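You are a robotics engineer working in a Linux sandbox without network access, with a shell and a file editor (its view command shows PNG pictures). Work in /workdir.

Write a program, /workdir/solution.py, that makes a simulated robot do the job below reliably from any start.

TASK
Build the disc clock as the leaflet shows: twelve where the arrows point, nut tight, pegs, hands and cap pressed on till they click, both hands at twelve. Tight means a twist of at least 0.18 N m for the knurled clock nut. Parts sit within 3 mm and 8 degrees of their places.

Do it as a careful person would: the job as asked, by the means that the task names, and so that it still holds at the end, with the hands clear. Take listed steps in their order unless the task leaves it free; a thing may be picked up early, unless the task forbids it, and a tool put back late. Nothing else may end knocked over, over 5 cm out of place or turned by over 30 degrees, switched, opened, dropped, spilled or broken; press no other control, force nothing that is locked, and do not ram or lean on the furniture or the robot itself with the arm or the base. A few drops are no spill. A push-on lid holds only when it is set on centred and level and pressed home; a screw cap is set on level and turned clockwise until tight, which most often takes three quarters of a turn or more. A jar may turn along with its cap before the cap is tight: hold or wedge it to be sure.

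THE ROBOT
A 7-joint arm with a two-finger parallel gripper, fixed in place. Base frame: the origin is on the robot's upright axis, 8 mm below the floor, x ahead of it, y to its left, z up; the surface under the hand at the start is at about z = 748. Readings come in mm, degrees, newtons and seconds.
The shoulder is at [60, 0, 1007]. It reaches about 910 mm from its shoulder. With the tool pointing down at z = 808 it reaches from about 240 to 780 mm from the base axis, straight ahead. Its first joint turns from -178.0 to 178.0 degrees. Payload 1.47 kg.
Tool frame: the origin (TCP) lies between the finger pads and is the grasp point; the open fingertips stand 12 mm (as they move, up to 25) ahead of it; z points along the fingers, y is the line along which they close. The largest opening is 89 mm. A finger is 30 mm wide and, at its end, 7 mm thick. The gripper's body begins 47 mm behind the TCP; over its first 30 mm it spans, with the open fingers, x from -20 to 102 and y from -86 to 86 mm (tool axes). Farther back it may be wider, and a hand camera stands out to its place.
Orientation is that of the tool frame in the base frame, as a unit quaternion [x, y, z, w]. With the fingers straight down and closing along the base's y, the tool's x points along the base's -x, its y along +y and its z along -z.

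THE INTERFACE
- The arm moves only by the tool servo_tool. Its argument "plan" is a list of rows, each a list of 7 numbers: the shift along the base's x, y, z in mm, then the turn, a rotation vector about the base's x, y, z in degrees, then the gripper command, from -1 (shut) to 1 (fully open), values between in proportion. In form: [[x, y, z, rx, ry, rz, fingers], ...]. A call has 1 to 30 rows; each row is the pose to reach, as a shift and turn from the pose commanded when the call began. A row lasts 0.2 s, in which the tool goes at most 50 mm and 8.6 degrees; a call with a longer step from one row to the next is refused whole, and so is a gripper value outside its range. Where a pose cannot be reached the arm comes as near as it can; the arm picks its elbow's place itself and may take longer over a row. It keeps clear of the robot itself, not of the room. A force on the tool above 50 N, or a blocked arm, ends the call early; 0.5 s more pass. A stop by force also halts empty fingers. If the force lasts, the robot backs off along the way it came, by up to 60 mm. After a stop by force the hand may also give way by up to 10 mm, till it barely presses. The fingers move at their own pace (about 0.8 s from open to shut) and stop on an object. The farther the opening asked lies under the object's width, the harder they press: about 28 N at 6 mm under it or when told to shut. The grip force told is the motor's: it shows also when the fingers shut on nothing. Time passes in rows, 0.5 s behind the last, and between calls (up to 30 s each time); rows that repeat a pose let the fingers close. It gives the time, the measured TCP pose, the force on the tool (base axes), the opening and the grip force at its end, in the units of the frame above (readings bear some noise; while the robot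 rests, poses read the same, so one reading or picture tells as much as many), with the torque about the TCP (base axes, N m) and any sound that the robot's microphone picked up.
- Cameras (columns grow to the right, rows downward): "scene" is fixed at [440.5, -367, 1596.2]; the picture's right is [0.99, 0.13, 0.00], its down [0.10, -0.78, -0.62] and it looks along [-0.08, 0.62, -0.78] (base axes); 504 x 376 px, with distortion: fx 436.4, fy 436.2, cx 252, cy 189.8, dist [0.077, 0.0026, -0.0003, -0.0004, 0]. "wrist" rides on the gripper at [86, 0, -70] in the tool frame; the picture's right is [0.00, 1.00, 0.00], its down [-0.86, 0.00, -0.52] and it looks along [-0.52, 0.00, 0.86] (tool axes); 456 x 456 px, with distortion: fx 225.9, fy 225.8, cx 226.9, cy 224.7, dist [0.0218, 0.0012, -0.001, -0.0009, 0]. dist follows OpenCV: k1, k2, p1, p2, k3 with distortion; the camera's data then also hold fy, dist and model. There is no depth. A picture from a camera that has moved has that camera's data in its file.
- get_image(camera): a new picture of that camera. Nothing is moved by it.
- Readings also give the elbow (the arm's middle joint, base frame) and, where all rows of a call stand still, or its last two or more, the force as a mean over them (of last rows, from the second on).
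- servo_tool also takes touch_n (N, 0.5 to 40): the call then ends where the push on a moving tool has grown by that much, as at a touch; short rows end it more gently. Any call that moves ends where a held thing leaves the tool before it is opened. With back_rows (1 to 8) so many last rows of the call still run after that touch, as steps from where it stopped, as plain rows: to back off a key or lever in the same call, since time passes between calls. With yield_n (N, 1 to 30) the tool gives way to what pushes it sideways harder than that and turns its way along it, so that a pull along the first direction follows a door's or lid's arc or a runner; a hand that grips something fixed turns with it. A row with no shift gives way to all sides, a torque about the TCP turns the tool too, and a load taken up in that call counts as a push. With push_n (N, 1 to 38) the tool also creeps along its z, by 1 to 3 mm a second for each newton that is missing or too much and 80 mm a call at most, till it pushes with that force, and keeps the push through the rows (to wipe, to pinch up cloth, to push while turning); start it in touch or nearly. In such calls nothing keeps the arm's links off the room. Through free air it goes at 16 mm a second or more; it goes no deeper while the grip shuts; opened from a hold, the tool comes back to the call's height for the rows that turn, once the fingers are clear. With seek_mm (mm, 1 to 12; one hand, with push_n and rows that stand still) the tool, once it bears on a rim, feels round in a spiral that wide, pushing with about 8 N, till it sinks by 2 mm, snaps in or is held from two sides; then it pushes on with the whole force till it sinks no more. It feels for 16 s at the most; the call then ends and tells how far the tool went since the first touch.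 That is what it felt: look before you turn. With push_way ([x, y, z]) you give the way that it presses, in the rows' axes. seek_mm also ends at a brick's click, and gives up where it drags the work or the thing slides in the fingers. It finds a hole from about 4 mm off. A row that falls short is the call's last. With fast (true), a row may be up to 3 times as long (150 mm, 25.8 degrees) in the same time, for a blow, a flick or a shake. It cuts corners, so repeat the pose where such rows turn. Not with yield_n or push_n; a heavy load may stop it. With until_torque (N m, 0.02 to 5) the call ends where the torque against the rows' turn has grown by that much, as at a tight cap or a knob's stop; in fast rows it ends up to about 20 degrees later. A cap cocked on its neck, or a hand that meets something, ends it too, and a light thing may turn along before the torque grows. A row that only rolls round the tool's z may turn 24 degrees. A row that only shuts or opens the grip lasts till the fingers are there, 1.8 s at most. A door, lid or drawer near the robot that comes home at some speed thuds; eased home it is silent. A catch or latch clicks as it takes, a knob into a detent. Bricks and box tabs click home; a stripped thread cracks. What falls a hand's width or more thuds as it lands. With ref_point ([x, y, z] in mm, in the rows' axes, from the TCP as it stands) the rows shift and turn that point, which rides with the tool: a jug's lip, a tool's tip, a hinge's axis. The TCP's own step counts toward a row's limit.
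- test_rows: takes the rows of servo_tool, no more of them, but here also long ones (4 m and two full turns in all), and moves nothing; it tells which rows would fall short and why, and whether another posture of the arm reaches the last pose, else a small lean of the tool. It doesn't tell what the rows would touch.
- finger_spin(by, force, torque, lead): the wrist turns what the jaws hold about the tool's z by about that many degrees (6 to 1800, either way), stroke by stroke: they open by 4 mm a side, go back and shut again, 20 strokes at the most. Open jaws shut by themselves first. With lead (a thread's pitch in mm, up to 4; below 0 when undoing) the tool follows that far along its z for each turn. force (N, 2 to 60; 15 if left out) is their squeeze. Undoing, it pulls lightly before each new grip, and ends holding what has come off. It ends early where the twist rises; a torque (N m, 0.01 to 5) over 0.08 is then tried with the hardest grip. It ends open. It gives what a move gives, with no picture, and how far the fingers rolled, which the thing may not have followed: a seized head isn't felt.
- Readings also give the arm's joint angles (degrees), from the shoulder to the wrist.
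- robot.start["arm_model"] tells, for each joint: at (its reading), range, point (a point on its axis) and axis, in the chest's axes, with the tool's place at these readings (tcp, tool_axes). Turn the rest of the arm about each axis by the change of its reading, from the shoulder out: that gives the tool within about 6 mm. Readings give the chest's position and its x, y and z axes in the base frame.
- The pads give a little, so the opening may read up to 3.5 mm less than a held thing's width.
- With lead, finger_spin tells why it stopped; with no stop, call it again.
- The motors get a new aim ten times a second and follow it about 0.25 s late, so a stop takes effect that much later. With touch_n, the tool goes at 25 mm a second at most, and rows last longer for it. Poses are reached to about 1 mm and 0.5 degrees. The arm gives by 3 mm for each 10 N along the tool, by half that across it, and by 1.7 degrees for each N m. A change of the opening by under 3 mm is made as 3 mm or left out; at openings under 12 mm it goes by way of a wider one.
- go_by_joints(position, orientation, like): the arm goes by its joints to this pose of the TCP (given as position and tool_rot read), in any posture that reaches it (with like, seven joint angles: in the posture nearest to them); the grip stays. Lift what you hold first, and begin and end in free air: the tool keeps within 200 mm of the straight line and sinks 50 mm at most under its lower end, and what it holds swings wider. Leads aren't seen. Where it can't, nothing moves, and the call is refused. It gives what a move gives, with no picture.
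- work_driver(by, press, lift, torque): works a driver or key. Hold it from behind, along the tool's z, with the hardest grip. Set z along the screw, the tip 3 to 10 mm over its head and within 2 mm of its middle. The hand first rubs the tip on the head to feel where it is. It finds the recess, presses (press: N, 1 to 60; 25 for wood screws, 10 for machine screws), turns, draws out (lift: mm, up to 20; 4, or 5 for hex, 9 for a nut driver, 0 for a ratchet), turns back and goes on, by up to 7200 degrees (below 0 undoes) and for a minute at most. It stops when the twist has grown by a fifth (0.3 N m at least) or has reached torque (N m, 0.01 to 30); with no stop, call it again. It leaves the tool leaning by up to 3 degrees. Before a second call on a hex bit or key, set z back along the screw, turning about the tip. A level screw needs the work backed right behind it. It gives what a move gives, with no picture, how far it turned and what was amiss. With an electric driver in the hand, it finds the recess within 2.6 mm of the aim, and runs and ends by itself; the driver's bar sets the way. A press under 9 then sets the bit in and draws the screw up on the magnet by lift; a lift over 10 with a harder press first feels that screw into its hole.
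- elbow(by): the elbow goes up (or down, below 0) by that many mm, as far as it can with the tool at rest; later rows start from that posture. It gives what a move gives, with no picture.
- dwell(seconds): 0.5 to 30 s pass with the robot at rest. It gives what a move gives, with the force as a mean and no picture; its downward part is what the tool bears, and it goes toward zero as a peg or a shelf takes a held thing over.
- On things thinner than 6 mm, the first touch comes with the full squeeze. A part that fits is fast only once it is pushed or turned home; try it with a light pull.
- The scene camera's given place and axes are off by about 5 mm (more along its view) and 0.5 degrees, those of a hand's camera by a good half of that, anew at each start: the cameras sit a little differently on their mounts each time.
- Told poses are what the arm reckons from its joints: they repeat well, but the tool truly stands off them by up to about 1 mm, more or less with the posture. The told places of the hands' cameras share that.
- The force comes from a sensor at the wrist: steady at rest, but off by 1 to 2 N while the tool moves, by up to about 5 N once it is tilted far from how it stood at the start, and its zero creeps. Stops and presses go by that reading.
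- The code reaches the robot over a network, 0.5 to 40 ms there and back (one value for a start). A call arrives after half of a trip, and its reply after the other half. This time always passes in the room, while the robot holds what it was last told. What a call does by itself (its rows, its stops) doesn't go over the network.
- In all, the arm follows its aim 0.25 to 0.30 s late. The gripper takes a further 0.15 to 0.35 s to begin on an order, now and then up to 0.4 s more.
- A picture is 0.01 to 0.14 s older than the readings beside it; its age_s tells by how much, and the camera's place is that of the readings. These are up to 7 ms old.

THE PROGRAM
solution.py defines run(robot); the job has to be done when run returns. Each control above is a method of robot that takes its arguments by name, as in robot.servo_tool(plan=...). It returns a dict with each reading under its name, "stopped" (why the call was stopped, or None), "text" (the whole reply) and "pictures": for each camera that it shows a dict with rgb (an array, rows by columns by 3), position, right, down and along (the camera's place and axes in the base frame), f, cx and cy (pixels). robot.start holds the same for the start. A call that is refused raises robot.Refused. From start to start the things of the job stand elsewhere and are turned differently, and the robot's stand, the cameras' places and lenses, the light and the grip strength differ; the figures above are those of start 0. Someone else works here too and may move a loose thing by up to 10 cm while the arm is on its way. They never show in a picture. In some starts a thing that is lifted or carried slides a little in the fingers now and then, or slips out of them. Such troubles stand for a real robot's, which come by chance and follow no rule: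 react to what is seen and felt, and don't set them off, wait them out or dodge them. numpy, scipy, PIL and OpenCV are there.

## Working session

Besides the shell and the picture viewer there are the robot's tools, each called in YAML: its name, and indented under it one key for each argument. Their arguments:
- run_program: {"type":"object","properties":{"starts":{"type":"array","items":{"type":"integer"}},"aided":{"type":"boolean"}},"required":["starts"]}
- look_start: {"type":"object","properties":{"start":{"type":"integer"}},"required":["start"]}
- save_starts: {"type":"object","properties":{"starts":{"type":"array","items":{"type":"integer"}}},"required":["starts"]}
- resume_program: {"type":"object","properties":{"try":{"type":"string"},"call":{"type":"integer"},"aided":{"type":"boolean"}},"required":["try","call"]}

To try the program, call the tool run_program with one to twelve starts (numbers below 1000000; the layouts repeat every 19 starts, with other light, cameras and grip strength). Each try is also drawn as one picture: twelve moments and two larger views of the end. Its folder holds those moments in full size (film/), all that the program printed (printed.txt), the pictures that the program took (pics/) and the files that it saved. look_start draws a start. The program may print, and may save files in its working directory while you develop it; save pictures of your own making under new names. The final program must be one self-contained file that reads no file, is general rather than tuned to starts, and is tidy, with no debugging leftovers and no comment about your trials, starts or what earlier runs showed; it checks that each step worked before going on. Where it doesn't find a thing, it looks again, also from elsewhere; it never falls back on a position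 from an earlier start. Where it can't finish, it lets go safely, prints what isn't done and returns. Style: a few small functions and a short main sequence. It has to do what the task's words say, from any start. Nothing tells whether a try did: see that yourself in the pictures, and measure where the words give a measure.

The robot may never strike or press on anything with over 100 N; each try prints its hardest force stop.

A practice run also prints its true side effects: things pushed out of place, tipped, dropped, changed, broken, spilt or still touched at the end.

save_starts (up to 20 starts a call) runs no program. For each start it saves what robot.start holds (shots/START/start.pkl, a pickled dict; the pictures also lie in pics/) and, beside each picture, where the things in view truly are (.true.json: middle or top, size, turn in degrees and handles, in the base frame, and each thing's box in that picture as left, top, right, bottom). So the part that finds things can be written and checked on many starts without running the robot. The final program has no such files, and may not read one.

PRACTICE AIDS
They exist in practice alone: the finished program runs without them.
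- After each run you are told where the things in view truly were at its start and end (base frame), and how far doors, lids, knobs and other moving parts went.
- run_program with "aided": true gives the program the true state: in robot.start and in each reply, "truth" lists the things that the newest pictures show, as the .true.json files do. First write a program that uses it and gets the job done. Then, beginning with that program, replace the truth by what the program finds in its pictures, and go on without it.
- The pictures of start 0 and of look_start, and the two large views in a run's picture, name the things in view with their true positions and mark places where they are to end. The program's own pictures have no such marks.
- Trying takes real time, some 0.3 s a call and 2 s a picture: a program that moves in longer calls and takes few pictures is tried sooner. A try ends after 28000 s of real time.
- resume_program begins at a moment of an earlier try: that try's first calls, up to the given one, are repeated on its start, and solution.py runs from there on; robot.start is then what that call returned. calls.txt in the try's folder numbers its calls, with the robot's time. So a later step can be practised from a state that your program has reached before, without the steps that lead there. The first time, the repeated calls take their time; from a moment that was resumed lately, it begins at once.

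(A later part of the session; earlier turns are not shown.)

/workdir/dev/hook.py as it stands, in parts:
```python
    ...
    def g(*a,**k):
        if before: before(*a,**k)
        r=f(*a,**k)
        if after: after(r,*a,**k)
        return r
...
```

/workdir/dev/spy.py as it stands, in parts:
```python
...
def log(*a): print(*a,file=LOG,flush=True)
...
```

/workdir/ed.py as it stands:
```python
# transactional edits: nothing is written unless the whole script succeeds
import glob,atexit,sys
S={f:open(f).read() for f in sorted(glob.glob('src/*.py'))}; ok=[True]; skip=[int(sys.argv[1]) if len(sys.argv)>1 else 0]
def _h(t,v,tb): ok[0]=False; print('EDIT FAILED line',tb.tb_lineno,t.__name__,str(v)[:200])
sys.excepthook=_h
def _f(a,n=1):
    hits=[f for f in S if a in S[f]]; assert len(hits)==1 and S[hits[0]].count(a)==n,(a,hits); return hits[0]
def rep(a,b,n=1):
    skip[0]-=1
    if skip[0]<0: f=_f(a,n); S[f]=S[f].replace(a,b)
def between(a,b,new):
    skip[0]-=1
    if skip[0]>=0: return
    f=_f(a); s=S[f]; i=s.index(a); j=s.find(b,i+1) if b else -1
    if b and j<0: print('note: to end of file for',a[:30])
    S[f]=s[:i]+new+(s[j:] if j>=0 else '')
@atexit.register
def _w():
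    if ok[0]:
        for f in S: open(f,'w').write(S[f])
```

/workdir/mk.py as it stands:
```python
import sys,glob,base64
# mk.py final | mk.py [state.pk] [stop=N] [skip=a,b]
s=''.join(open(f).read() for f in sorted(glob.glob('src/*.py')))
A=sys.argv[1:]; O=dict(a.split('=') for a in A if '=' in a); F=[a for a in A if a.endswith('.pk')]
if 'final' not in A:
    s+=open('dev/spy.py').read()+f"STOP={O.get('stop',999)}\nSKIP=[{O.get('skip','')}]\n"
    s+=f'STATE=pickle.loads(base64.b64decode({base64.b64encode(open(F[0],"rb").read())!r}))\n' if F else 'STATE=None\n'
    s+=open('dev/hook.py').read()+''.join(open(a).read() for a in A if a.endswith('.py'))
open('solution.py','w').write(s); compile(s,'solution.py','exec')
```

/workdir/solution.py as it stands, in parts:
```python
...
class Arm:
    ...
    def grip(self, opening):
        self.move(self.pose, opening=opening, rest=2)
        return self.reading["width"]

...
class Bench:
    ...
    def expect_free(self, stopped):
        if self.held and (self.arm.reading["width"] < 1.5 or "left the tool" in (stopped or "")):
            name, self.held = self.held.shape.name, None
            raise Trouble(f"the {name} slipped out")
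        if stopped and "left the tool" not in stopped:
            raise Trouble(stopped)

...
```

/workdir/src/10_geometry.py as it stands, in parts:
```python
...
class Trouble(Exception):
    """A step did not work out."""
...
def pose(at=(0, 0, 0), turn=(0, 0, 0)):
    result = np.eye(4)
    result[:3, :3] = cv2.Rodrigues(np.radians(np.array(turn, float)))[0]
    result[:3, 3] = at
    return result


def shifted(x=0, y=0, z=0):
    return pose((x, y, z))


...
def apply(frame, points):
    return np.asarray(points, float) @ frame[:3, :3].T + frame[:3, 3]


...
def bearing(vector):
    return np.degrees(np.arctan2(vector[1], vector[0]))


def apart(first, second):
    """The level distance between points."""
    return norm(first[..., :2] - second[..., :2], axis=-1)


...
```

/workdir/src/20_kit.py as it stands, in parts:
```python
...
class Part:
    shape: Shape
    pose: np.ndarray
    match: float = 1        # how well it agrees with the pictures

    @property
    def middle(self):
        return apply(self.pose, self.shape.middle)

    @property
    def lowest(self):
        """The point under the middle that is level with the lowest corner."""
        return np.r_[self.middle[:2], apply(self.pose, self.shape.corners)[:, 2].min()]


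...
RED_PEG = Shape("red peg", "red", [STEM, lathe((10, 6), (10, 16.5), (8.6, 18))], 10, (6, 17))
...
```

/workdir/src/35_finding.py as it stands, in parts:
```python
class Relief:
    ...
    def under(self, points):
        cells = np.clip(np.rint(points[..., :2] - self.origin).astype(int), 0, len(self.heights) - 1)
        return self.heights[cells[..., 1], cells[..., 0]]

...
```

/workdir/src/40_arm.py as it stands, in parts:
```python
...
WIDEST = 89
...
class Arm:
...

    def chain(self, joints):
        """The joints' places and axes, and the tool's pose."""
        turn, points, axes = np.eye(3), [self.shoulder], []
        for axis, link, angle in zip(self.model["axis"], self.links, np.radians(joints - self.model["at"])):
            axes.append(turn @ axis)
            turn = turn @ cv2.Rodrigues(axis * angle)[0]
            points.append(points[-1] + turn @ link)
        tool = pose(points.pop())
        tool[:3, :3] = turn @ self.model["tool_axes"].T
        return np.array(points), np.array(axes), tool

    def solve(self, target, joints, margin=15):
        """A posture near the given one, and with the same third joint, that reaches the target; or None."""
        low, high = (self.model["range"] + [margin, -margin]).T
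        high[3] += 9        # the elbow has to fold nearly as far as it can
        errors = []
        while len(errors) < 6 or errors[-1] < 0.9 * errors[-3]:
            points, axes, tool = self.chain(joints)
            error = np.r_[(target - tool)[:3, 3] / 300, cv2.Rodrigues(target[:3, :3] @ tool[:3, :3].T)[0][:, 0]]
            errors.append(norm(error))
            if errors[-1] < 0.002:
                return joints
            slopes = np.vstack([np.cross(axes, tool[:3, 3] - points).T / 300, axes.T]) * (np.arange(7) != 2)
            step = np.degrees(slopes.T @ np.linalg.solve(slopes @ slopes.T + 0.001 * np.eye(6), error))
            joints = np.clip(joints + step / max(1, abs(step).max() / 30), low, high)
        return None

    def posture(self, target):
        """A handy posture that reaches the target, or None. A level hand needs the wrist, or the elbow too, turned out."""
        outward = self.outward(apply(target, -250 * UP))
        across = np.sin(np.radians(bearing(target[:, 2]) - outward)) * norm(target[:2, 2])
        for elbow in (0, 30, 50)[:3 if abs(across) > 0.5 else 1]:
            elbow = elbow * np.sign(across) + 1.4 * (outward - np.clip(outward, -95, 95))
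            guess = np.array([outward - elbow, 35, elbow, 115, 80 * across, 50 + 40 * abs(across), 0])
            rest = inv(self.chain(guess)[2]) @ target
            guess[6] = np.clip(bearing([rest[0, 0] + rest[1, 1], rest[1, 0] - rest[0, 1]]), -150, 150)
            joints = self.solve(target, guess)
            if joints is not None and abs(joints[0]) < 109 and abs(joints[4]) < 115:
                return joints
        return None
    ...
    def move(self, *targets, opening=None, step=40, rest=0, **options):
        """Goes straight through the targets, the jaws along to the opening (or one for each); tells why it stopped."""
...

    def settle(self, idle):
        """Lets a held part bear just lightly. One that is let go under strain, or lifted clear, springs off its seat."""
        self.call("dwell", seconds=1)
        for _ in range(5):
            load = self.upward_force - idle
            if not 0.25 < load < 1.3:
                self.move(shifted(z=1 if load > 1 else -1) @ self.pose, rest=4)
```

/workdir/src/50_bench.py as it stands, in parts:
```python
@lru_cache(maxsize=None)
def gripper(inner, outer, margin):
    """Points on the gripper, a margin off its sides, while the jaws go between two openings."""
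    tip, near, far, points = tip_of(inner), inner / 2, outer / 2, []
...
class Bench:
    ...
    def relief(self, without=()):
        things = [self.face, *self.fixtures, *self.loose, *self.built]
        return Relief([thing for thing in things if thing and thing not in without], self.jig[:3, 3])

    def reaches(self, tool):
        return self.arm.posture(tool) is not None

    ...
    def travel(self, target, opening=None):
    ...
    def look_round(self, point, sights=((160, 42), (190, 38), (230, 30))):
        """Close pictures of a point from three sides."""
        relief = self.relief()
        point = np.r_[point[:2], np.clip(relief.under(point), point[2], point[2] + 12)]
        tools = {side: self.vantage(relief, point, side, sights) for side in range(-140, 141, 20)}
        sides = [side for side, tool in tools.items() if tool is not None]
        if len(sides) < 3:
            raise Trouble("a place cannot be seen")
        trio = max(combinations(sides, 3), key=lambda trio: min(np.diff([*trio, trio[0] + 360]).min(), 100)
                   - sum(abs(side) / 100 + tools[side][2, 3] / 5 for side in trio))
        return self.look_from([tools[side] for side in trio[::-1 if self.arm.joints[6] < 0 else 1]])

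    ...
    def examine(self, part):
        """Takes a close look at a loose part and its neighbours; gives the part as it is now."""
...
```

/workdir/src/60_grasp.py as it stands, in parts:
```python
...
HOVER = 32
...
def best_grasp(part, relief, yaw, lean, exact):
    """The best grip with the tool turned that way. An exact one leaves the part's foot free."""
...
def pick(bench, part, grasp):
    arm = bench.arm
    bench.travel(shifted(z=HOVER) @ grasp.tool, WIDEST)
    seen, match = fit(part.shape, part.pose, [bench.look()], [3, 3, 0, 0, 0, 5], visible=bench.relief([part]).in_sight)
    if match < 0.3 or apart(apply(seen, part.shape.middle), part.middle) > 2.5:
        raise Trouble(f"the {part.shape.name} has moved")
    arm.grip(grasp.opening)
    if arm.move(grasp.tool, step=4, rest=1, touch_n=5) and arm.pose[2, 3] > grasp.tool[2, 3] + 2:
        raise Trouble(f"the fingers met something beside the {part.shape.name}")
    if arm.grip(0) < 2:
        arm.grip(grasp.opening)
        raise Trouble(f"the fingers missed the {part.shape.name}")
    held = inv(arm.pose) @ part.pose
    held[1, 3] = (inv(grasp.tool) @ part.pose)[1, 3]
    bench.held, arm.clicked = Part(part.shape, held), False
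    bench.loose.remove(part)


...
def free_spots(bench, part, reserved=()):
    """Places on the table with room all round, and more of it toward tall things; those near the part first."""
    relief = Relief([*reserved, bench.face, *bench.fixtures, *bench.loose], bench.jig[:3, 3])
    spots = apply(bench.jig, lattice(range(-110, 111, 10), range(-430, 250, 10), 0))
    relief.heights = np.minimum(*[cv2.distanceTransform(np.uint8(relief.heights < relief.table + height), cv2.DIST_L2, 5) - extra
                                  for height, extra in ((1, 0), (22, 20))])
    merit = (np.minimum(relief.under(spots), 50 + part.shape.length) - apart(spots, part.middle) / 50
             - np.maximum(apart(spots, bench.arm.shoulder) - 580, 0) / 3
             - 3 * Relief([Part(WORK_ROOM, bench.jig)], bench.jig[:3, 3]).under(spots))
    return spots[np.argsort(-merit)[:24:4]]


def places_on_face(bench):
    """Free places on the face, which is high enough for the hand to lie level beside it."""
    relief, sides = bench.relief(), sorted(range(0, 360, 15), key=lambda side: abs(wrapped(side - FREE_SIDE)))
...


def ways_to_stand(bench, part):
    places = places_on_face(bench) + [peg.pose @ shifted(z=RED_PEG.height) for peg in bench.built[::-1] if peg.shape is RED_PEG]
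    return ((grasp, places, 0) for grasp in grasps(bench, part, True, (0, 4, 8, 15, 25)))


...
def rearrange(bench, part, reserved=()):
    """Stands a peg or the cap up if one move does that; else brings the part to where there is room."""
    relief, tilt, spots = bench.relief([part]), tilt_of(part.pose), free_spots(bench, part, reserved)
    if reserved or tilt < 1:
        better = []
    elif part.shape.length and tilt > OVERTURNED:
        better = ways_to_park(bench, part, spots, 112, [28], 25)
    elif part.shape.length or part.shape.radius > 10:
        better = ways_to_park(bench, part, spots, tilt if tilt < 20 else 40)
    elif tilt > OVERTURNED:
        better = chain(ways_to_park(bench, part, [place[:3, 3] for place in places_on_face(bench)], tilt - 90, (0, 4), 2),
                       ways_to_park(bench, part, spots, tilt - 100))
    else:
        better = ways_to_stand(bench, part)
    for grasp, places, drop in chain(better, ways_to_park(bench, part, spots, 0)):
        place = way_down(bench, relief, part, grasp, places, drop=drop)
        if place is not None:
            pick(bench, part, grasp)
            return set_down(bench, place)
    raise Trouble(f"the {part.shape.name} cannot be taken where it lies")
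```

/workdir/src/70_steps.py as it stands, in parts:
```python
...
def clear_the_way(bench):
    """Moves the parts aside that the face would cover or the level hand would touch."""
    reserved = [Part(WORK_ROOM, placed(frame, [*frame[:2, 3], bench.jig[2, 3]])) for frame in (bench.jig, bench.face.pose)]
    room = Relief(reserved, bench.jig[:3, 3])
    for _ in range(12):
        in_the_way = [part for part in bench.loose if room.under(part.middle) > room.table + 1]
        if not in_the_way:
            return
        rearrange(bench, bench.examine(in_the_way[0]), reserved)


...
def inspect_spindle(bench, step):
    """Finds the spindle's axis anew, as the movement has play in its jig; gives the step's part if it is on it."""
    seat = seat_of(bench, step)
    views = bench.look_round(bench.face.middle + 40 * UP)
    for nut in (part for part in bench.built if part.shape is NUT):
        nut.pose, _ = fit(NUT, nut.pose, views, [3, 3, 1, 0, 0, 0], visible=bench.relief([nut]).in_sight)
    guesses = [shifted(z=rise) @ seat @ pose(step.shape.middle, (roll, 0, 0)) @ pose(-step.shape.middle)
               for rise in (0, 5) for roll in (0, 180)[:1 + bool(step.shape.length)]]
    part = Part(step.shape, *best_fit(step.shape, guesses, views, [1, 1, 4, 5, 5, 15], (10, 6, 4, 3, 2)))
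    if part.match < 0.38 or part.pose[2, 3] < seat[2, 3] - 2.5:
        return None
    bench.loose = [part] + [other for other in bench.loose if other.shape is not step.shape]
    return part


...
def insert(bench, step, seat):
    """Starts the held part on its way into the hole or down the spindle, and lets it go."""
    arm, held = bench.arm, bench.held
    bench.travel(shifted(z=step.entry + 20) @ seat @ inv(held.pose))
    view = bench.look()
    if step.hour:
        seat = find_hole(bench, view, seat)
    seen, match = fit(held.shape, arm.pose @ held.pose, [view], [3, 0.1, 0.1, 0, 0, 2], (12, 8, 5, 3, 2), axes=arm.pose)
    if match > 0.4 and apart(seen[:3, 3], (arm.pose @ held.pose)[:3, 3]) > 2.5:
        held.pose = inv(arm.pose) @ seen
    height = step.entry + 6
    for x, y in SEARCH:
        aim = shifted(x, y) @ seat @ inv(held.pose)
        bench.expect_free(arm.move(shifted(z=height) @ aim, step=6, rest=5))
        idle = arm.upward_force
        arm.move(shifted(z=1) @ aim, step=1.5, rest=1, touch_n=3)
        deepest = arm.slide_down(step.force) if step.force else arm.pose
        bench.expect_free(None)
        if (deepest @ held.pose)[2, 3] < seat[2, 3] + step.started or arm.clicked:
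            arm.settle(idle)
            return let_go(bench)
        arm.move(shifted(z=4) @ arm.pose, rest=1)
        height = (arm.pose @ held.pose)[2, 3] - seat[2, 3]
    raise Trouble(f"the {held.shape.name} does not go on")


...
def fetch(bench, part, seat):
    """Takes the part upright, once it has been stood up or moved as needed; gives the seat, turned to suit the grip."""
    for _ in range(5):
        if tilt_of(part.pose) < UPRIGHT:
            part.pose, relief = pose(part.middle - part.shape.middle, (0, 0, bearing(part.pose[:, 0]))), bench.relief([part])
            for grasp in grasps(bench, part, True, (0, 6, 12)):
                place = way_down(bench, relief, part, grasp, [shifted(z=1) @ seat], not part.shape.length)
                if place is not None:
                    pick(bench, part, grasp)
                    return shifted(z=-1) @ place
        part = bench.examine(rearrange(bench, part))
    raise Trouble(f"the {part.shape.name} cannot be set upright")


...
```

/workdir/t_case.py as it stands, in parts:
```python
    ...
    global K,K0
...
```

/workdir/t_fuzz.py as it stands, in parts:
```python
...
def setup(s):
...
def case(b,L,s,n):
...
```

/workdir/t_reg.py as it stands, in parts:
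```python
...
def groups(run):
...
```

```bash
cd /workdir && python - <<'E'
import re,glob,numpy as np
pat=re.compile(r'^#(\d+) (\w+) +(\{.*?\})? ?t\d+ \[(.*?)\] F \[(.*?)\] w ([\d.]+) ')
v=lambda s:np.array(s.split(),float)
for f in sorted(glob.glob('runs/036*/log.txt')):
    L=[m.groups() for m in map(pat.match,open(f)) if m]; o=[];p=[]
    for i,a in enumerate(L):
        if a[1]=='dwell':
            j=i+1
            while float(L[j][5])<float(a[5])+2: j+=1
            F=v(L[i-1][4])-v(L[j][4])
            (o if 'push_n' in L[i-1][2] else p).append(f"{np.hypot(*F[:2]):.1f}/{F[2]:.1f}"+'*'*(j-i-1))
    print(f[14:16],'spindle',*o,'\n   pegs',*p)
E
```

```text
10 spindle 
   pegs
11 spindle 
   pegs
13 spindle 0.5/1.9* 0.4/2.4* 0.6/0.5 0.2/-0.2 0.3/0.6 
   pegs 1.0/0.8 0.3/1.8* 0.3/1.2 0.4/1.3* 0.8/1.0* 0.5/1.2 0.4/1.6* 0.1/1.0 0.1/0.1 0.1/1.5* 0.1/0.8 0.3/0.8
14 spindle 0.2/2.4*** 0.3/2.9* 
   pegs 0.4/1.3* 0.4/0.7 0.4/1.7* 0.6/1.4* 0.1/-0.3 0.7/1.7* 0.9/0.8 0.2/1.3* 0.9/1.9* 0.4/0.4 0.1/1.6* 0.3/0.7 0.7/1.5 0.6/1.4*
16 spindle 0.4/0.4** 0.1/0.0 1.7/0.5 0.4/0.3 0.8/0.7 1.1/0.6 
   pegs 1.1/1.1 0.5/0.8 0.1/1.2 0.3/1.4* 0.2/1.2 0.8/1.1 0.1/0.7* 0.9/0.0** 0.2/-0.1* 0.6/1.1 0.2/1.1 0.4/1.1* 0.1/1.4* 0.4/1.5 0.6/0.6
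18 spindle 0.4/0.3 0.4/0.1 
   pegs 0.2/1.8 0.3/0.4 0.3/1.1
3/ spindle 0.3/2.6* 0.3/0.2 0.8/0.9 0.3/1.0 0.8/0.5 
   pegs 0.5/1.5* 0.8/0.1 0.7/-0.2** 0.5/1.5 1.0/0.4 0.4/1.0 0.3/0.5 0.1/0.7 1.7/2.0** 0.5/1.5 0.2/0.4 0.1/0.1** 0.6/1.3*
7/ spindle 0.4/0.5** 0.1/0.2 
   pegs 0.6/1.4* 0.3/0.9 0.1/2.0* 0.2/1.3* 0.3/0.3 0.4/1.2 0.8/1.1 0.2/1.1 1.7/0.2 0.7/0.4 0.6/0.9 0.2/1.0 0.2/0.3
```

```bash
cd /workdir && cat > /tmp/e1.py <<'E'
from ed import *
between('''
    def settle(self, idle):''','''

@lru_cache''','')
between('''    @property
    def upward_force''','''    def chain(''','')
rep('''step=6, rest=5))
        idle = arm.upward_force
''','''step=6, rest=3))
''')
rep('''            arm.settle(idle)
''','')
rep('''    """Starts the held part on its way into the hole or down the spindle, and lets it go."""''',
'''    """Starts the held part into its hole or down the spindle, and lets it go while it bears just lightly."""''')
rep('''np.clip(relief.under(point), point[2], point[2] + 12)]''','''max(relief.under(point), point[2])]''')
rep('''[1, 1, 4, 5, 5, 15], (10, 6, 4, 3, 2))''','''[1, 1, 4, *[5 * bool(step.shape.length)] * 2, 15], (10, 6, 4, 3, 2))''')
between('''    bench.travel(shifted(z=HOVER) @ grasp.tool, WIDEST)''','''    if arm.move(grasp.tool, step=4''','''    bench.travel(shifted(z=HOVER) @ grasp.tool, grasp.opening)
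''')
rep('''    places = places_on_face(bench) + [peg.pose @ shifted(z=RED_PEG.height) for peg in bench.built[::-1] if peg.shape is RED_PEG]
''','''    stands = [peg for peg in bench.built[::-1] if peg.shape is RED_PEG and part.shape is not RED_PEG]
    places = places_on_face(bench) + [peg.pose @ shifted(z=RED_PEG.height) for peg in stands]
''')
rep('''    """Stands a peg or the cap up if one move does that; else brings the part to where there is room."""''',
'''    """Stands a peg or the cap up if one move does that; else brings the part to where there is room, if it can."""''')
rep('''    raise Trouble(f"the {part.shape.name} cannot be taken where it lies")
''','''    return None


def improve(bench, part):
    """Rearranges a part or, if it is hemmed in, parks a neighbour; gives the part as it then lies."""
    def distance(other):
        return apart(apply(part.pose, part.shape.corners)[:, None], apply(other.pose, other.shape.points)).min()

    moved = rearrange(bench, part)
    neighbours = sorted((other for other in bench.loose if other is not part and distance(other) < 30), key=distance)
    if not moved and not any(rearrange(bench, bench.examine(other), [part]) for other in neighbours):
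        raise Trouble(f"the {part.shape.name} cannot be taken where it lies")
    return bench.examine(moved or part)
''')
rep('''        part = bench.examine(rearrange(bench, part))''','''        part = improve(bench, part)''')
rep('''        rearrange(bench, bench.examine(in_the_way[0]), reserved)
''','''        if not any(rearrange(bench, bench.examine(part), reserved) for part in in_the_way):
            raise Trouble(f"a {in_the_way[0].shape.name} lies in the face's way")
''')
E
PYTHONPATH=. python /tmp/e1.py; python t_case.py 036_start14 536,58 1019; grep -A1 "red peg', 6" runs/036_start18/log.txt | head -1;  ./L 036_start18 | grep -A1 "red peg', 6" | tail -1
```

```text
note: to end of file for 
    def settle(self, idle):
hour hand [536.6  58.5  13.7] t38 y87 m0.86
minute hand [572.3  59.   17.5] t0 y90 m0.85
ok sc0.96 ->[655 -40   4]t0 sc0.52 ->[ 655 -110    3]t0 sc0.99
=== mount [('red peg', 6)] call 299 cpu 22 real 896
examined red peg [383.5   3.6  10. ] t90 y162 m0.80 <true[-0.7 -0.4  0.9] t90> im 308
```

```bash
cd /workdir && printf '\n\n' >> src/40_arm.py; tail -4 src/40_arm.py | cat -A | cut -c1-60; python t_case.py 036_start18 383,3 308; (python t_fuzz.py 1 3 11 14 > /tmp/f1.txt &  python t_fuzz.py 7 10 13 18 > /tmp/f2.txt; wait); cat /tmp/f[12].txt | grep -c ok; cat /tmp/f[12].txt | grep -v ^ok | cut -c1-200
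```

```text
                break$
        self.move(self.pose, rest=8, push_n=1, push_way=way)
$
$
red peg [383.4   3.6   9.9] t90 y162 m0.79
ok sc1.41 ->[673   6  10]t90 sc0.99 ->[210 -44  57]t0 sc1.16
121
FAIL 7/1 step14 hour hand [291 -11  50] t180 y-136 the hour hand cannot be taken where it lies 1s
FAIL 7/9 step14 hour hand [510  51  10] t180 y94 sc0.32 ->[656 -99   4]t180 sc1.94 ->[656 -19   4]t180 sc1.94 ->[656 -99   4]t180 sc1.94 ->[656 -19   4]t180 sc1.94 ->[656 -99   4]t180 the hour hand ca
FAIL 7/10 step14 hour hand [610  72   4] t180 y86 sc1.12 ->[656 -99   4]t0 the hour hand cannot be taken where it lies 2s
FAIL 7/15 step15 minute hand [378   9   4] t0 y121 the minute hand cannot be taken where it lies 1s
FAIL 13/1 step16 cap [308 -56  53] t90 y-103 the cap cannot be taken where it lies 2s
FAIL 13/5 step14 hour hand [384  39   4] t180 y-85 the hour hand cannot be taken where it lies 1s
FAIL 18/4 step14 hour hand [523 -15  16] t180 y172 sc1.91 ->[655 -90   5]t180 sc1.93 ->[655 -10   5]t180 sc1.94 ->[655 -90   5]t180 sc1.94 ->[655 -10   5]t180 sc1.94 ->[655 -90   5]t180 the hour hand 
```

```bash
cd /workdir && cat > /tmp/e1.py <<'E'
from ed import *
rep('''    return spots[np.argsort(-merit)[:24:4]]
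''','''    chosen = []
    for spot in spots[np.argsort(-merit)]:
        if all(apart(spot, other) > 45 for other in chosen) and (not chosen or relief.under(spot) > 30):
            chosen.append(spot)
    return chosen[:8]
''')
rep('112, [28], 25)','112, (28, 36), 25)')
E
PYTHONPATH=. python /tmp/e1.py; cat > /tmp/l.py <<'E'
exec(open('t_fuzz.py').read())
for s,n in ((7,9),(7,10),(18,4)):
    b=setup(s); L=list(b.loose); p,seat,o=case(b,L,s,n)
    try: fetch(b,p,seat); print('ok',o,*TR)
    except Trouble as e:
        print('FAIL',o,*TR,e); p=b.loose[-1]; print((K@p.pose).round(2),[(q.shape.name,apply(K,q.middle).round()) for q in b.loose],apply(K,b.arm.shoulder))
        for yaw in (0,180): g=best_grasp(p,b.relief([p]),bearing(p.pose[:,0])+yaw,0,False); print(g.score,b.reaches(shifted(z=40)@g.tool))
E
python /tmp/l.py
```

```text
ok 7/9 step14 hour hand [510  51  10] t180 y94 sc0.32 ->[656 -99   4]t180 sc1.94 ->[656 -19   4]t180 sc-0.46 ->[658 -97   4]t0 sc0.99
FAIL 7/10 step14 hour hand [610  72   4] t180 y86 sc1.12 ->[656 -99   4]t0 the hour hand cannot be taken where it lies
[[  0.94  -0.35   0.   655.63]
 [  0.35   0.94   0.   -99.47]
 [  0.     0.     1.     0.72]
 [  0.     0.     0.     1.  ]] [('cap', array([493., 100.,   9.])), ('hour hand', array([610.,  72.,   4.])), ('minute hand', array([656., -99.,   4.]))] [ 249.76 -497.12  262.28]
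1.0162878787878848 True
1.0162878787878848 True
ok 18/4 step14 hour hand [523 -15  16] t180 y172 sc-0.40 ->[652 -90   5]t0 sc0.99
```

```bash
cd /workdir && cat > dev/y6.py <<'E'
_insert=insert; _lg=let_go; RNG=np.random.default_rng(); VAR=['A']; OUT=[None]
def _peg(b):
    tip=apply(b.arm.pose,[0,0,22]); return min((t for t in R.last['truth'] if 'peg' in t['name']),key=lambda t:norm(t['centre']-tip))
def let_go(b):
    if sys._getframe(1).f_code.co_name!='insert' or 'peg' not in b.held.shape.name: return _lg(b)
    t0=_peg(b); f0=np.array(b.arm.reading['wrist_force']); p0=b.arm.pose; foot=(p0@b.held.pose)[2,3]-b.face.pose[2,3]-9
    p=_lg(b); t1=_peg(b); d=np.array(t1['centre'])-t0['centre']; f=p0[:3,:3].T@(f0-b.arm.reading['wrist_force'])
    ok=norm(d[:2])<2.5 and t1['tilt']<12 and abs(d[2])<5; OUT[0]=(ok,d[2],t1['tilt'])
    log('REL',VAR[0],p.shape.name[:3],f"F {f[0]:.1f} {f[1]:.1f} {-f[2]:.1f} foot {foot:.1f} dz {d[2]:.0f} t {t0['tilt']} {t1['tilt']}",'ok' if ok else 'POP',R.n)
    return p
def insert(b,step,seat):
    held=b.held; VAR[0]='A'; part=_insert(b,step,seat); a=b.arm
    if not step.hour: return part
    for v in RNG.permutation(list('BCD')):
        ok,dz,tilt=OUT[0]
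        if not ok or a.clicked or tilt>3: break
        if dz>0.5: a.move(shifted(z=dz)@a.pose,rest=1)
        a.grip(0); b.loose.remove(part); b.held=held; VAR[0]=v
        b.expect_free(a.move(shifted(z=RNG.integers(5,8))@a.pose,step=3,rest=3))
        n,s=dict(B=(1.5,1),C=(6,1.5),D=(2,.5))[v]
        a.move(shifted(z=-14)@a.pose,step=s,touch_n=n); b.expect_free(None)
        part=let_go(b)
    return part
E
python mk.py dev/y6.py && grep -n "_getframe" solution.py | head
```

```text
1377:    who=sys._getframe(2).f_code.co_name
1395:    if sys._getframe(1).f_code.co_name!='insert' or 'peg' not in b.held.shape.name: return _lg(b)
```

run_program:
  starts: [14,18,15,11]
  aided: true

```text
start 14: the program ran to its end; ended at 1740 s after 1016 calls; force stops 0; side effects: none; picture: runs/038_start14/film.png
truly, at the start (base frame, mm): clock face middle [244.0, 445.0, 765.0], turned -50.0 degrees; brown centre disc middle [610.0, 187.0, 749.0], turned -44.0 degrees; small brown peg middle [389.0, 114.0, 739.0], turned 120.0 degrees; small brown peg middle [439.0, -47.0, 739.0], turned -175.0 degrees; small brown peg middle [484.0, -38.0, 747.0], turned -50.0 degrees; small brown peg middle [659.0, -115.0, 739.0], turned -114.0 degrees; small brown peg middle [455.0, 110.0, 742.0], turned 63.0 degrees; small brown peg middle [490.0, 32.0, 747.0], turned -50.0 degrees; small brown peg middle [522.0, -6.0, 747.0], turned -50.0 degrees; small brown peg middle [556.0, -90.0, 739.0], turned 102.0 degrees; large red peg middle [551.0, 240.0, 742.0], turned 127.0 degrees; large red peg middle [528.0, 64.0, 747.0], turned -50.0 degrees; large red peg middle [560.0, 26.0, 747.0], turned -50.0 degrees; large red peg middle [660.0, -30.0, 742.0],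 turned 32.0 degrees; knurled clock nut middle [564.0, 145.0, 750.0], turned -50.0 degrees; short blue hour hand middle [648.0, 82.0, 745.0], turned -56.0 degrees
truly, at the end (base frame, mm): clock face middle [407.0, 249.0, 770.0], turned -52.0 degrees; brown centre disc middle [407.0, 250.0, 781.0], turned -24.0 degrees; small brown peg middle [389.0, 114.0, 739.0], turned 120.0 degrees; small brown peg middle [439.0, -47.0, 739.0], turned -175.0 degrees; small brown peg middle [484.0, -38.0, 747.0], turned -50.0 degrees; small brown peg middle [659.0, -115.0, 739.0], turned -114.0 degrees; small brown peg middle [455.0, 110.0, 742.0], turned 63.0 degrees; small brown peg middle [490.0, 32.0, 747.0], turned -50.0 degrees; small brown peg middle [522.0, -6.0, 747.0], turned -50.0 degrees; small brown peg middle [556.0, -90.0, 739.0], turned 102.0 degrees; large red peg middle [458.0, 184.0, 782.0], turned 116.0 degrees; large red peg middle [341.0, 199.0, 781.0], turned -29.0 degrees; large red peg middle [333.0, 311.0, 742.0], turned -97.0 degrees; large red peg middle [472.0, 300.0, 781.0], turned 28.0 degrees; knurled clock nut middle [407.0, 249.0, 788.0], turned -41.0 degrees; short blue hour hand middle [648.0, 82.0, 745.0], turned -56.0 degrees
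Stopped, as no red peg is to be seen. Not mounted: red peg, brown peg, brown peg, brown peg, brown peg, brown peg, brown peg, brown peg, brown peg, hour hand, minute hand, cap.

start 18: the program ran to its end; ended at 2442 s after 1290 calls; force stops 0; side effects: none; picture: runs/038_start18/film.png
truly, at the start (base frame, mm): clock face middle [138.0, 526.0, 766.0], turned -42.0 degrees; brown centre disc middle [539.0, 322.0, 750.0], turned -44.0 degrees; small brown peg middle [302.0, 221.0, 740.0], turned -87.0 degrees; small brown peg middle [380.0, 83.0, 740.0], turned 65.0 degrees; small brown peg middle [416.0, 35.0, 740.0], turned 111.0 degrees; small brown peg middle [464.0, 0.0, 740.0], turned -101.0 degrees; small brown peg middle [345.0, 204.0, 740.0], turned -2.0 degrees; small brown peg middle [444.0, 155.0, 748.0], turned -42.0 degrees; small brown peg middle [482.0, 122.0, 748.0], turned -42.0 degrees; small brown peg middle [519.0, 89.0, 748.0], turned -42.0 degrees; large red peg middle [429.0, 273.0, 743.0], turned -149.0 degrees; large red peg middle [522.0, 203.0, 742.0], turned -60.0 degrees; large red peg middle [558.0, 164.0, 742.0], turned -48.0 degrees; large red peg middle [594.0, 145.0, 743.0], turned 139.0 degrees; knurled clock nut middle [500.0, 278.0, 751.0], turned -42.0 degrees; short blue hour hand middle [592.0, 230.0, 746.0], turned -49.0 degrees
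truly, at the end (base frame, mm): clock face middle [329.0, 357.0, 771.0], turned -42.0 degrees; brown centre disc middle [329.0, 357.0, 782.0], turned 5.0 degrees; small brown peg middle [410.0, 340.0, 781.0], turned -89.0 degrees; small brown peg middle [355.0, 278.0, 782.0], turned 16.0 degrees; small brown peg middle [345.0, 438.0, 781.0], turned -51.0 degrees; small brown peg middle [303.0, 436.0, 781.0], turned -40.0 degrees; small brown peg middle [407.0, 383.0, 781.0], turned -54.0 degrees; small brown peg middle [312.0, 275.0, 783.0], turned -106.0 degrees; small brown peg middle [250.0, 331.0, 781.0], turned 4.0 degrees; small brown peg middle [247.0, 373.0, 781.0], turned 58.0 degrees; large red peg middle [274.0, 295.0, 781.0], turned 127.0 degrees; large red peg middle [267.0, 412.0, 782.0], turned -34.0 degrees; large red peg middle [384.0, 419.0, 782.0], turned -123.0 degrees; large red peg middle [391.0, 302.0, 781.0], turned 136.0 degrees; knurled clock nut middle [329.0, 357.0, 789.0], turned -90.0 degrees; short blue hour hand middle [342.0, 372.0, 798.0], turned -42.0 degrees

start 15: the program ran to its end; ended at 695 s after 322 calls; force stops 0; side effects: none; picture: runs/038_start15/film.png
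truly, at the start (base frame, mm): clock face middle [456.0, 174.0, 782.0], turned -87.0 degrees; brown centre disc middle [585.0, -259.0, 766.0], turned -90.0 degrees; small brown peg middle [331.0, -226.0, 756.0], turned 91.0 degrees; small brown peg middle [354.0, -306.0, 764.0], turned -87.0 degrees; small brown peg middle [319.0, -388.0, 756.0], turned 132.0 degrees; small brown peg middle [519.0, -460.0, 756.0], turned 27.0 degrees; small brown peg middle [401.0, -254.0, 764.0], turned -87.0 degrees; small brown peg middle [403.0, -304.0, 764.0], turned -87.0 degrees; small brown peg middle [406.0, -354.0, 764.0], turned -87.0 degrees; small brown peg middle [408.0, -404.0, 764.0], turned -87.0 degrees; large red peg middle [451.0, -252.0, 764.0], turned -87.0 degrees; large red peg middle [490.0, -280.0, 758.0], turned 158.0 degrees; large red peg middle [456.0, -352.0, 764.0], turned -87.0 degrees; large red peg middle [343.0, -491.0, 758.0], turned -77.0 degrees; knurled clock nut middle [530.0, -258.0, 767.0], turned -87.0 degrees; short blue hour hand middle [578.0, -356.0, 762.0], turned -96.0 degrees
truly, at the end (base frame, mm): clock face middle [468.0, -81.0, 787.0], turned -87.0 degrees; brown centre disc middle [468.0, -81.0, 798.0], turned -71.0 degrees; small brown peg middle [331.0, -226.0, 756.0], turned 91.0 degrees; small brown peg middle [354.0, -306.0, 764.0], turned -87.0 degrees; small brown peg middle [319.0, -388.0, 756.0], turned 132.0 degrees; small brown peg middle [519.0, -460.0, 756.0], turned 27.0 degrees; small brown peg middle [401.0, -254.0, 764.0], turned -87.0 degrees; small brown peg middle [403.0, -304.0, 764.0], turned -87.0 degrees; small brown peg middle [406.0, -354.0, 764.0], turned -87.0 degrees; small brown peg middle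 [408.0, -404.0, 764.0], turned -87.0 degrees; large red peg middle [550.0, -77.0, 798.0], turned -62.0 degrees; large red peg middle [510.0, -102.0, 804.0], turned -74.0 degrees; large red peg middle [456.0, -352.0, 764.0], turned -87.0 degrees; large red peg middle [343.0, -491.0, 758.0], turned -77.0 degrees; knurled clock nut middle [468.0, -81.0, 805.0], turned -86.0 degrees; short blue hour hand middle [578.0, -356.0, 762.0], turned -96.0 degrees
Stopped, as there is no free way. Not mounted: red peg, red peg, red peg, brown peg, brown peg, brown peg, brown peg, brown peg, brown peg, brown peg, brown peg, hour hand, minute hand, cap.

start 11: the program ran to its end; ended at 2437 s after 1355 calls; force stops 1, the hardest at 102 N; side effects: none; picture: runs/038_start11/film.png
truly, at the start (base frame, mm): clock face middle [422.0, 160.0, 772.0], turned -88.0 degrees; brown centre disc middle [559.0, -274.0, 757.0], turned -85.0 degrees; small brown peg middle [279.0, -276.0, 747.0], turned 178.0 degrees; small brown peg middle [281.0, -329.0, 747.0], turned -139.0 degrees; small brown peg middle [281.0, -377.0, 747.0], turned 174.0 degrees; small brown peg middle [317.0, -419.0, 754.0], turned -88.0 degrees; small brown peg middle [456.0, -206.0, 747.0], turned 47.0 degrees; small brown peg middle [363.0, -317.0, 754.0], turned -88.0 degrees; small brown peg middle [365.0, -367.0, 754.0], turned -88.0 degrees; small brown peg middle [367.0, -417.0, 754.0], turned -88.0 degrees; large red peg middle [314.0, -125.0, 749.0], turned -34.0 degrees; large red peg middle [328.0, -217.0, 749.0], turned 71.0 degrees; large red peg middle [415.0, -366.0, 754.0], turned -88.0 degrees; large red peg middle [417.0, -416.0, 754.0], turned -88.0 degrees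; knurled clock nut middle [495.0, -283.0, 756.0], turned -89.0 degrees; short blue hour hand middle [543.0, -375.0, 749.0], turned -85.0 degrees
truly, at the end (base frame, mm): clock face middle [430.0, -95.0, 778.0], turned -89.0 degrees; brown centre disc middle [430.0, -95.0, 788.0], turned -73.0 degrees; small brown peg middle [503.0, -135.0, 788.0], turned -29.0 degrees; small brown peg middle [473.0, -166.0, 788.0], turned 58.0 degrees; small brown peg middle [501.0, -52.0, 788.0], turned 68.0 degrees; small brown peg middle [387.0, -24.0, 788.0], turned -41.0 degrees; small brown peg middle [390.0, -167.0, 788.0], turned 118.0 degrees; small brown peg middle [470.0, -22.0, 788.0], turned -42.0 degrees; small brown peg middle [359.0, -137.0, 788.0], turned -104.0 degrees; small brown peg middle [357.0, -54.0, 788.0], turned 163.0 degrees; large red peg middle [513.0, -93.0, 788.0], turned -4.0 degrees; large red peg middle [431.0, -178.0, 788.0], turned 123.0 degrees; large red peg middle [347.0, -96.0, 788.0], turned -55.0 degrees; large red peg middle [428.0, -12.0, 788.0], turned -9.0 degrees; knurled clock nut middle [430.0, -95.0, 795.0], turned -34.0 degrees; short blue hour hand middle [450.0, -95.0, 804.0], turned -90.0 degrees
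```

```bash
cd /workdir; ./T 038; grep -h '^REL' runs/038*/log.txt | awk '{n[$2]++; if($(NF-1)=="POP")p[$2]++; z[$2]+=$7} END{for(k in n)print k,n[k],p[k]+0,z[k]/n[k]}'; grep '^REL' runs/038*/log.txt | grep POP | cut -c10-; n=$(grep -m1 'stops so far' runs/038_start11/log.txt | sed 's/#\([0-9]*\).*/\1/'); ./P 038_start11 $((n-9)) $((n+2)) | cut -c1-150
```

```text
## 038_start11: survey mount_face cen0@105 nut0@146 red12@222 red3@268 red6@311 red9@362 !red peg did not stay in line with its seat#394 bro1@450 bro2@539 bro11@623 bro4@713 !brown peg did not stay in line with its seat#760 bro10@848 bro5@901 !!! TROUBLE stopped in row 2: the force on the tool passed its limit at 102 N (the readings are from after the stop); the commanded pose is now the measured one#921 bro7@991 !brown peg did not stay in line with its seat#1032 bro8@1102 hou0@1153 !fingers missed the hour hand#1172 !hour hand did not stay in line with its seat#1247 min0@1283 cap0@1321 END call 1355 cpu 88 real 3078 
## 038_start14: survey mount_face cen0@70 nut0@108 red12@167 !red peg did not stay in line with its seat#272 red3@329 red6@376 red9@413 !red peg did not stay in line with its seat#455 !red peg is not where it was#510 !!! TROUBLE no red peg is to be seen#594 !!! TROUBLE no red peg is to be seen#678 !!! TROUBLE no red peg is to be seen#762 !!! TROUBLE no red peg is to be seen#846 !!! TROUBLE no red peg is to be seen#930 !!! TROUBLE no red peg is to be seen#1014 END call 1016 cpu 300 real 1984 
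## 038_start15: survey mount_face cen0@68 nut0@109 red12@168 red3@216 !red peg is not where it was#256 !!! TROUBLE there is no free way#320 !!! TROUBLE there is no free way#320 !!! TROUBLE there is no free way#320 !!! TROUBLE there is no free way#320 !!! TROUBLE there is no free way#320 !!! TROUBLE there is no free way#320 !!! TROUBLE there is no free way#320 END call 322 cpu 38 real 803 
## 038_start18: survey mount_face cen0@69 nut0@114 red12@173 red3@236 red6@306 red9@392 bro1@433 bro2@506 bro11@593 !fingers met something beside the brown peg#604 !brown peg is not where it was#612 bro4@679 bro10@746 bro5@832 !brown peg is not where it was#871 bro7@963 bro8@1015 !brown peg did not stay in line with its seat#1052 hou0@1106 min0@1172 cap0@1217 !cap did not click#1261 END call 1290 cpu 92 real 3120 
A 38 2 0.971053
B 28 0 0.285714
C 30 5 1.29333
D 31 2 0.648387
start11/log.txt:REL D red F -0.1 -0.1 1.0 foot 7.0 dz 0 t 5 23 POP 386
start11/log.txt:REL A bro F -0.0 0.0 -0.1 foot 8.2 dz -4 t 0 90 POP 752
start11/log.txt:REL A bro F -0.2 -2.4 2.0 foot 6.2 dz 1 t 0 19 POP 920
start11/log.txt:REL C bro F -0.4 0.1 2.1 foot 7.9 dz -2 t 2 90 POP 1024
start14/log.txt:REL D red F -0.3 0.2 1.0 foot 3.4 dz -1 t 14 27 POP 264
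start14/log.txt:REL C red F -0.4 -0.0 1.6 foot 4.9 dz 0 t 2 34 POP 447
start14/log.txt:REL C red F -0.0 0.7 1.6 foot 4.7 dz -44 t 0 90 POP 502
start15/log.txt:REL C red F -0.1 -0.3 2.0 foot 5.6 dz -5 t 1 1 POP 248
start18/log.txt:REL C bro F -0.9 0.5 2.3 foot 4.7 dz -1 t 1 90 POP 1044
#912 go_by  [524.9 -75.1 70.7] F [-0.1 0.5 0.1] w 25.9 <[524.6 -75.9 14.4] t0/0> 
#913 {10, t5} [525.2 -75.3 38.6] F [-0.3 0.4 0.5] w 25.9 <[524.6 -75.9 14.4] t0/0> 
#914 {3} [525.2 -75.3 38.6] F [-0.2 0.3 0.4] w 14.1 <[524.6 -75.9 15.4] t0/0> 
picked sc1.16 o12 lean0 w14.1 at [-0.4 -0 20.6] <[-0.3 -0.4 -0.1] t0>
#915 {2} [525 -75.4 63.8] F [0.1 0.5 0.1] w 14.1 <[524.6 -75.9 40.4] t0/0> 
#916 go_by  [294.2 -72.9 99.5] F [0.2 0.7 0.1] w 14.1 <[294.5 -73.7 76.4] t0/0> 
#917 image
 fit find_hole hole [1.5 0.5 -0] m0.95
 fit insert brown peg [-0.2 -0.5 -0] m0.39
#918 {6} [296.4 -72.9 85.5] F [-0.2 0.5 0.3] w 14.1 <[296.5 -73.8 62.4] t0/0> 
#919 {10, t3} [296.7 -72.6 77.8] F [-2.3 1.5 2.1] w 14.1 <[296.5 -72.8 54.4] t0/0> TOUCH9
#920 {3} [297.8 -72.9 77] F [-0.1 0.6 0.1] w 21.5 <[299.5 -73.9 55.4] t19/0> 
let go brown peg [296.5 -72.9 57.2] t0 y118 m1.00 <[3 -1 0.7] t19>
REL A bro F -0.2 -2.4 2.0 foot 6.2 dz 1 t 0 19 POP 920
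#921 {2} [297.6 -72.9 89.3] F [-0.1 0.5 0.2] w 21.5 <[297.8 -65.8 63.4] t131/0> stops so far: 1, the hardest at 102 N | stopped in row 2: the force on
!!! TROUBLE stopped in row 2: the force on the tool passed its limit at 102 N (the readings are from after the stop)
#922 {2} [297.7 -73.3 113.9] F [0.2 0.6 0.2] w 21.5 <[289.8 -64.5 52.4] t91/0> stops so far: 1, the hardest at 102 N
#923 {3} [297.7 -73.3 113.8] F [0.1 0.5 0.1] w 88.8 <[289.8 -64.5 52.4] t91/0> stops so far: 1, the hardest at 102 N
```

```bash
cd /workdir && grep -h '^REL [BD]' runs/038*/log.txt | sort | awk '{printf "%s%s %s %s %s f%s d%s t%s>%s%s | ",$2,substr($3,1,1),$5,$6,$7,$9,$11,$13,$14,($15=="POP"?" POP":"")}'; echo; ./P 038_start11 749 753 | cut -c1-130;  ./P 038_start11 383 387 | cut -c1-130; ./P 038_start14 261 265 | cut -c1-130
```

```text
Bb -0.0 0.0 0.4 f8.4 d1 t1>1 | Bb -0.1 0.0 0.1 f3.7 d0 t1>1 | Bb -0.1 0.4 -0.1 f7.2 d0 t2>2 | Bb -0.3 -0.3 0.7 f6.5 d1 t0>0 | Bb -0.4 -0.0 -0.2 f3.3 d0 t3>3 | Bb -0.4 0.1 -0.4 f4.0 d0 t0>0 | Bb -1.0 -0.1 0.2 f6.5 d0 t3>3 | Bb 0.1 -0.0 0.6 f7.1 d1 t0>1 | Bb 0.1 -0.0 0.7 f7.1 d1 t1>2 | Bb 0.1 -0.1 0.3 f8.2 d1 t2>2 | Bb 0.1 0.0 0.5 f7.1 d1 t0>1 | Bb 0.2 -0.0 0.3 f8.3 d1 t1>2 | Bb 0.2 0.0 0.1 f6.3 d1 t3>4 | Bb 0.3 -0.1 -0.1 f5.1 d0 t0>0 | Bb 0.3 0.1 0.0 f7.9 d1 t3>3 | Bb 0.3 0.3 0.1 f5.2 d0 t1>1 | Bb 0.4 0.0 0.8 f6.5 d1 t1>2 | Bb 0.4 0.1 -0.0 f5.7 d1 t1>1 | Br -0.1 -0.0 0.5 f6.1 d1 t2>2 | Br -0.1 0.2 0.7 f6.0 d0 t0>0 | Br -0.5 0.5 0.5 f2.5 d0 t1>1 | Br -0.9 0.4 -0.2 f5.1 d0 t0>0 | Br 0.0 0.1 0.5 f7.8 d1 t1>2 | Br 0.1 -0.0 0.6 f6.8 d1 t0>0 | Br 0.2 -0.1 1.1 f6.6 d0 t0>0 | Br 0.2 -0.4 0.2 f7.3 d0 t1>1 | Br 0.2 0.1 -0.1 f5.8 d0 t2>2 | Br 0.3 0.2 0.2 f6.1 d0 t1>1 | Db -0.0 -0.3 1.0 f4.3 d0 t3>3 | Db -0.1 -0.1 -0.3 f4.4 d0 t0>0 | Db -0.1 -0.4 0.4 f5.3 d1 t3>4 | Db -0.2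 -0.0 0.5 f3.8 d0 t1>1 | Db 0.0 -0.1 0.3 f6.8 d1 t1>1 | Db 0.0 0.0 0.1 f5.3 d0 t1>1 | Db 0.0 0.1 0.4 f4.8 d0 t2>2 | Db 0.1 -0.0 0.5 f6.6 d1 t1>2 | Db 0.1 -0.0 0.7 f8.5 d1 t1>1 | Db 0.1 0.3 1.0 f6.6 d1 t0>1 | Db 0.1 1.0 0.5 f9.3 d1 t4>4 | Db 0.2 -0.0 0.8 f7.6 d1 t1>2 | Db 0.2 -0.1 0.7 f7.3 d1 t2>2 | Db 0.2 -0.1 0.8 f8.5 d1 t2>2 | Db 0.2 0.2 1.0 f5.3 d1 t3>3 | Db 0.3 -0.1 0.5 f6.2 d1 t1>2 | Db 0.3 0.0 0.5 f5.1 d0 t1>1 | Dr -0.0 -0.0 0.8 f6.3 d0 t0>0 | Dr -0.1 -0.1 1.0 f7.0 d0 t5>23 POP | Dr -0.2 -0.2 1.0 f4.8 d1 t2>2 | Dr -0.2 0.1 0.6 f6.5 d1 t3>4 | Dr -0.3 0.1 0.9 f4.7 d0 t1>1 | Dr -0.3 0.2 1.0 f3.4 d-1 t14>27 POP | Dr -0.4 0.3 1.1 f5.8 d1 t1>2 | Dr 0.1 -0.1 0.6 f6.6 d1 t1>1 | Dr 0.1 0.2 0.2 f4.9 d0 t2>2 | Dr 0.2 -0.0 0.7 f6.0 d0 t1>1 | Dr 0.2 0.1 0.3 f6.6 d1 t0>0 | Dr 0.3 -0.1 0.7 f8.1 d1 t2>3 | Dr 0.3 0.1 1.1 f5.4 d1 t0>0 | Dr 0.4 1.0 0.7 f4.8 d0 t3>5 | 
#749 image
 fit find_hole hole [0.2 -0.3 -0] m0.95
 fit insert brown peg [-0.1 -0.1 -0] m0.29
#750 {6} [325.5 -43.8 84.5] F [0.3 0.5 -0] w 13.7 <[325.6 -43.8 61.4] t0/0> 
#751 {9, t3} [325.7 -43.8 79.7] F [0.1 0.5 -0] w 13.7 <[325.6 -43.8 56.4] t0/0> TOUCH6
#752 {3} [325.7 -43.7 79.7] F [0.1 0.5 0.1] w 21.5 <[320.3 -52.6 52.4] t90/0> 
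let go brown peg [325.8 -43.5 59.2] t0 y49 m1.00 <[-5.6 -9.1 -4.3] t90>
REL A bro F -0.0 0.0 -0.1 foot 8.2 dz -4 t 0 90 POP 752
#753 {2} [326.1 -43.3 104.6] F [0 0.4 -0] w 21.5 <[320.3 -52.6 52.4] t90/0> 
#383 {3} [171 1.5 79.6] F [0 0.3 -0.2] w 20.4 <[171.1 0.7 56.4] t5/0> 
#384 {5} [170.9 1.4 84.4] F [0.2 0.2 -0.3] w 20.4 <[171.1 0.7 60.4] t5/0> 
#385 {29, t2} [170.7 1.5 78.9] F [-0.2 0.4 0.6] w 20.4 <[171.1 0.7 55.4] t5/0> TOUCH17
#386 {3} [170.7 1.5 78.9] F [-0.1 0.5 -0.4] w 28.1 <[169 -1.2 55.4] t23/0> 
let go red peg [170.5 1.2 58] t0 y138 m1.00 <[-1.6 -2.4 -0.1] t23>
REL D red F -0.1 -0.1 1.0 foot 7.0 dz 0 t 5 23 POP 386
#387 {2} [170.9 0.9 103.9] F [-0.2 0.5 -0.3] w 28.1 <[167.9 -4.2 54.4] t39/0> 
#261 {3} [254.3 84.3 78.1] F [0 -0.1 -0.2] w 21.7 <[255 84.1 58] t15/0> 
#262 {5} [254.2 83.9 83.7] F [-0.1 -0 -0.4] w 21.7 <[254.4 83.3 63] t15/0> 
#263 {29, t2} [254.7 84 75.1] F [0.2 -0.4 0.5] w 21.7 <[254.4 83.3 54] t14/0> TOUCH23
#264 {3} [254.7 84 75.1] F [0 -0.1 -0.5] w 30.0 <[253 83.2 53] t27/0> 
let go red peg [254.5 83.8 54.5] t0 y60 m1.00 <[-1.6 -0.6 1] t27>
REL D red F -0.3 0.2 1.0 foot 3.4 dz -1 t 14 27 POP 264
#265 {2} [254.6 83.5 100.1] F [-0 -0.5 -0.3] w 30.0 <[253 83.2 53] t27/0> 
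```

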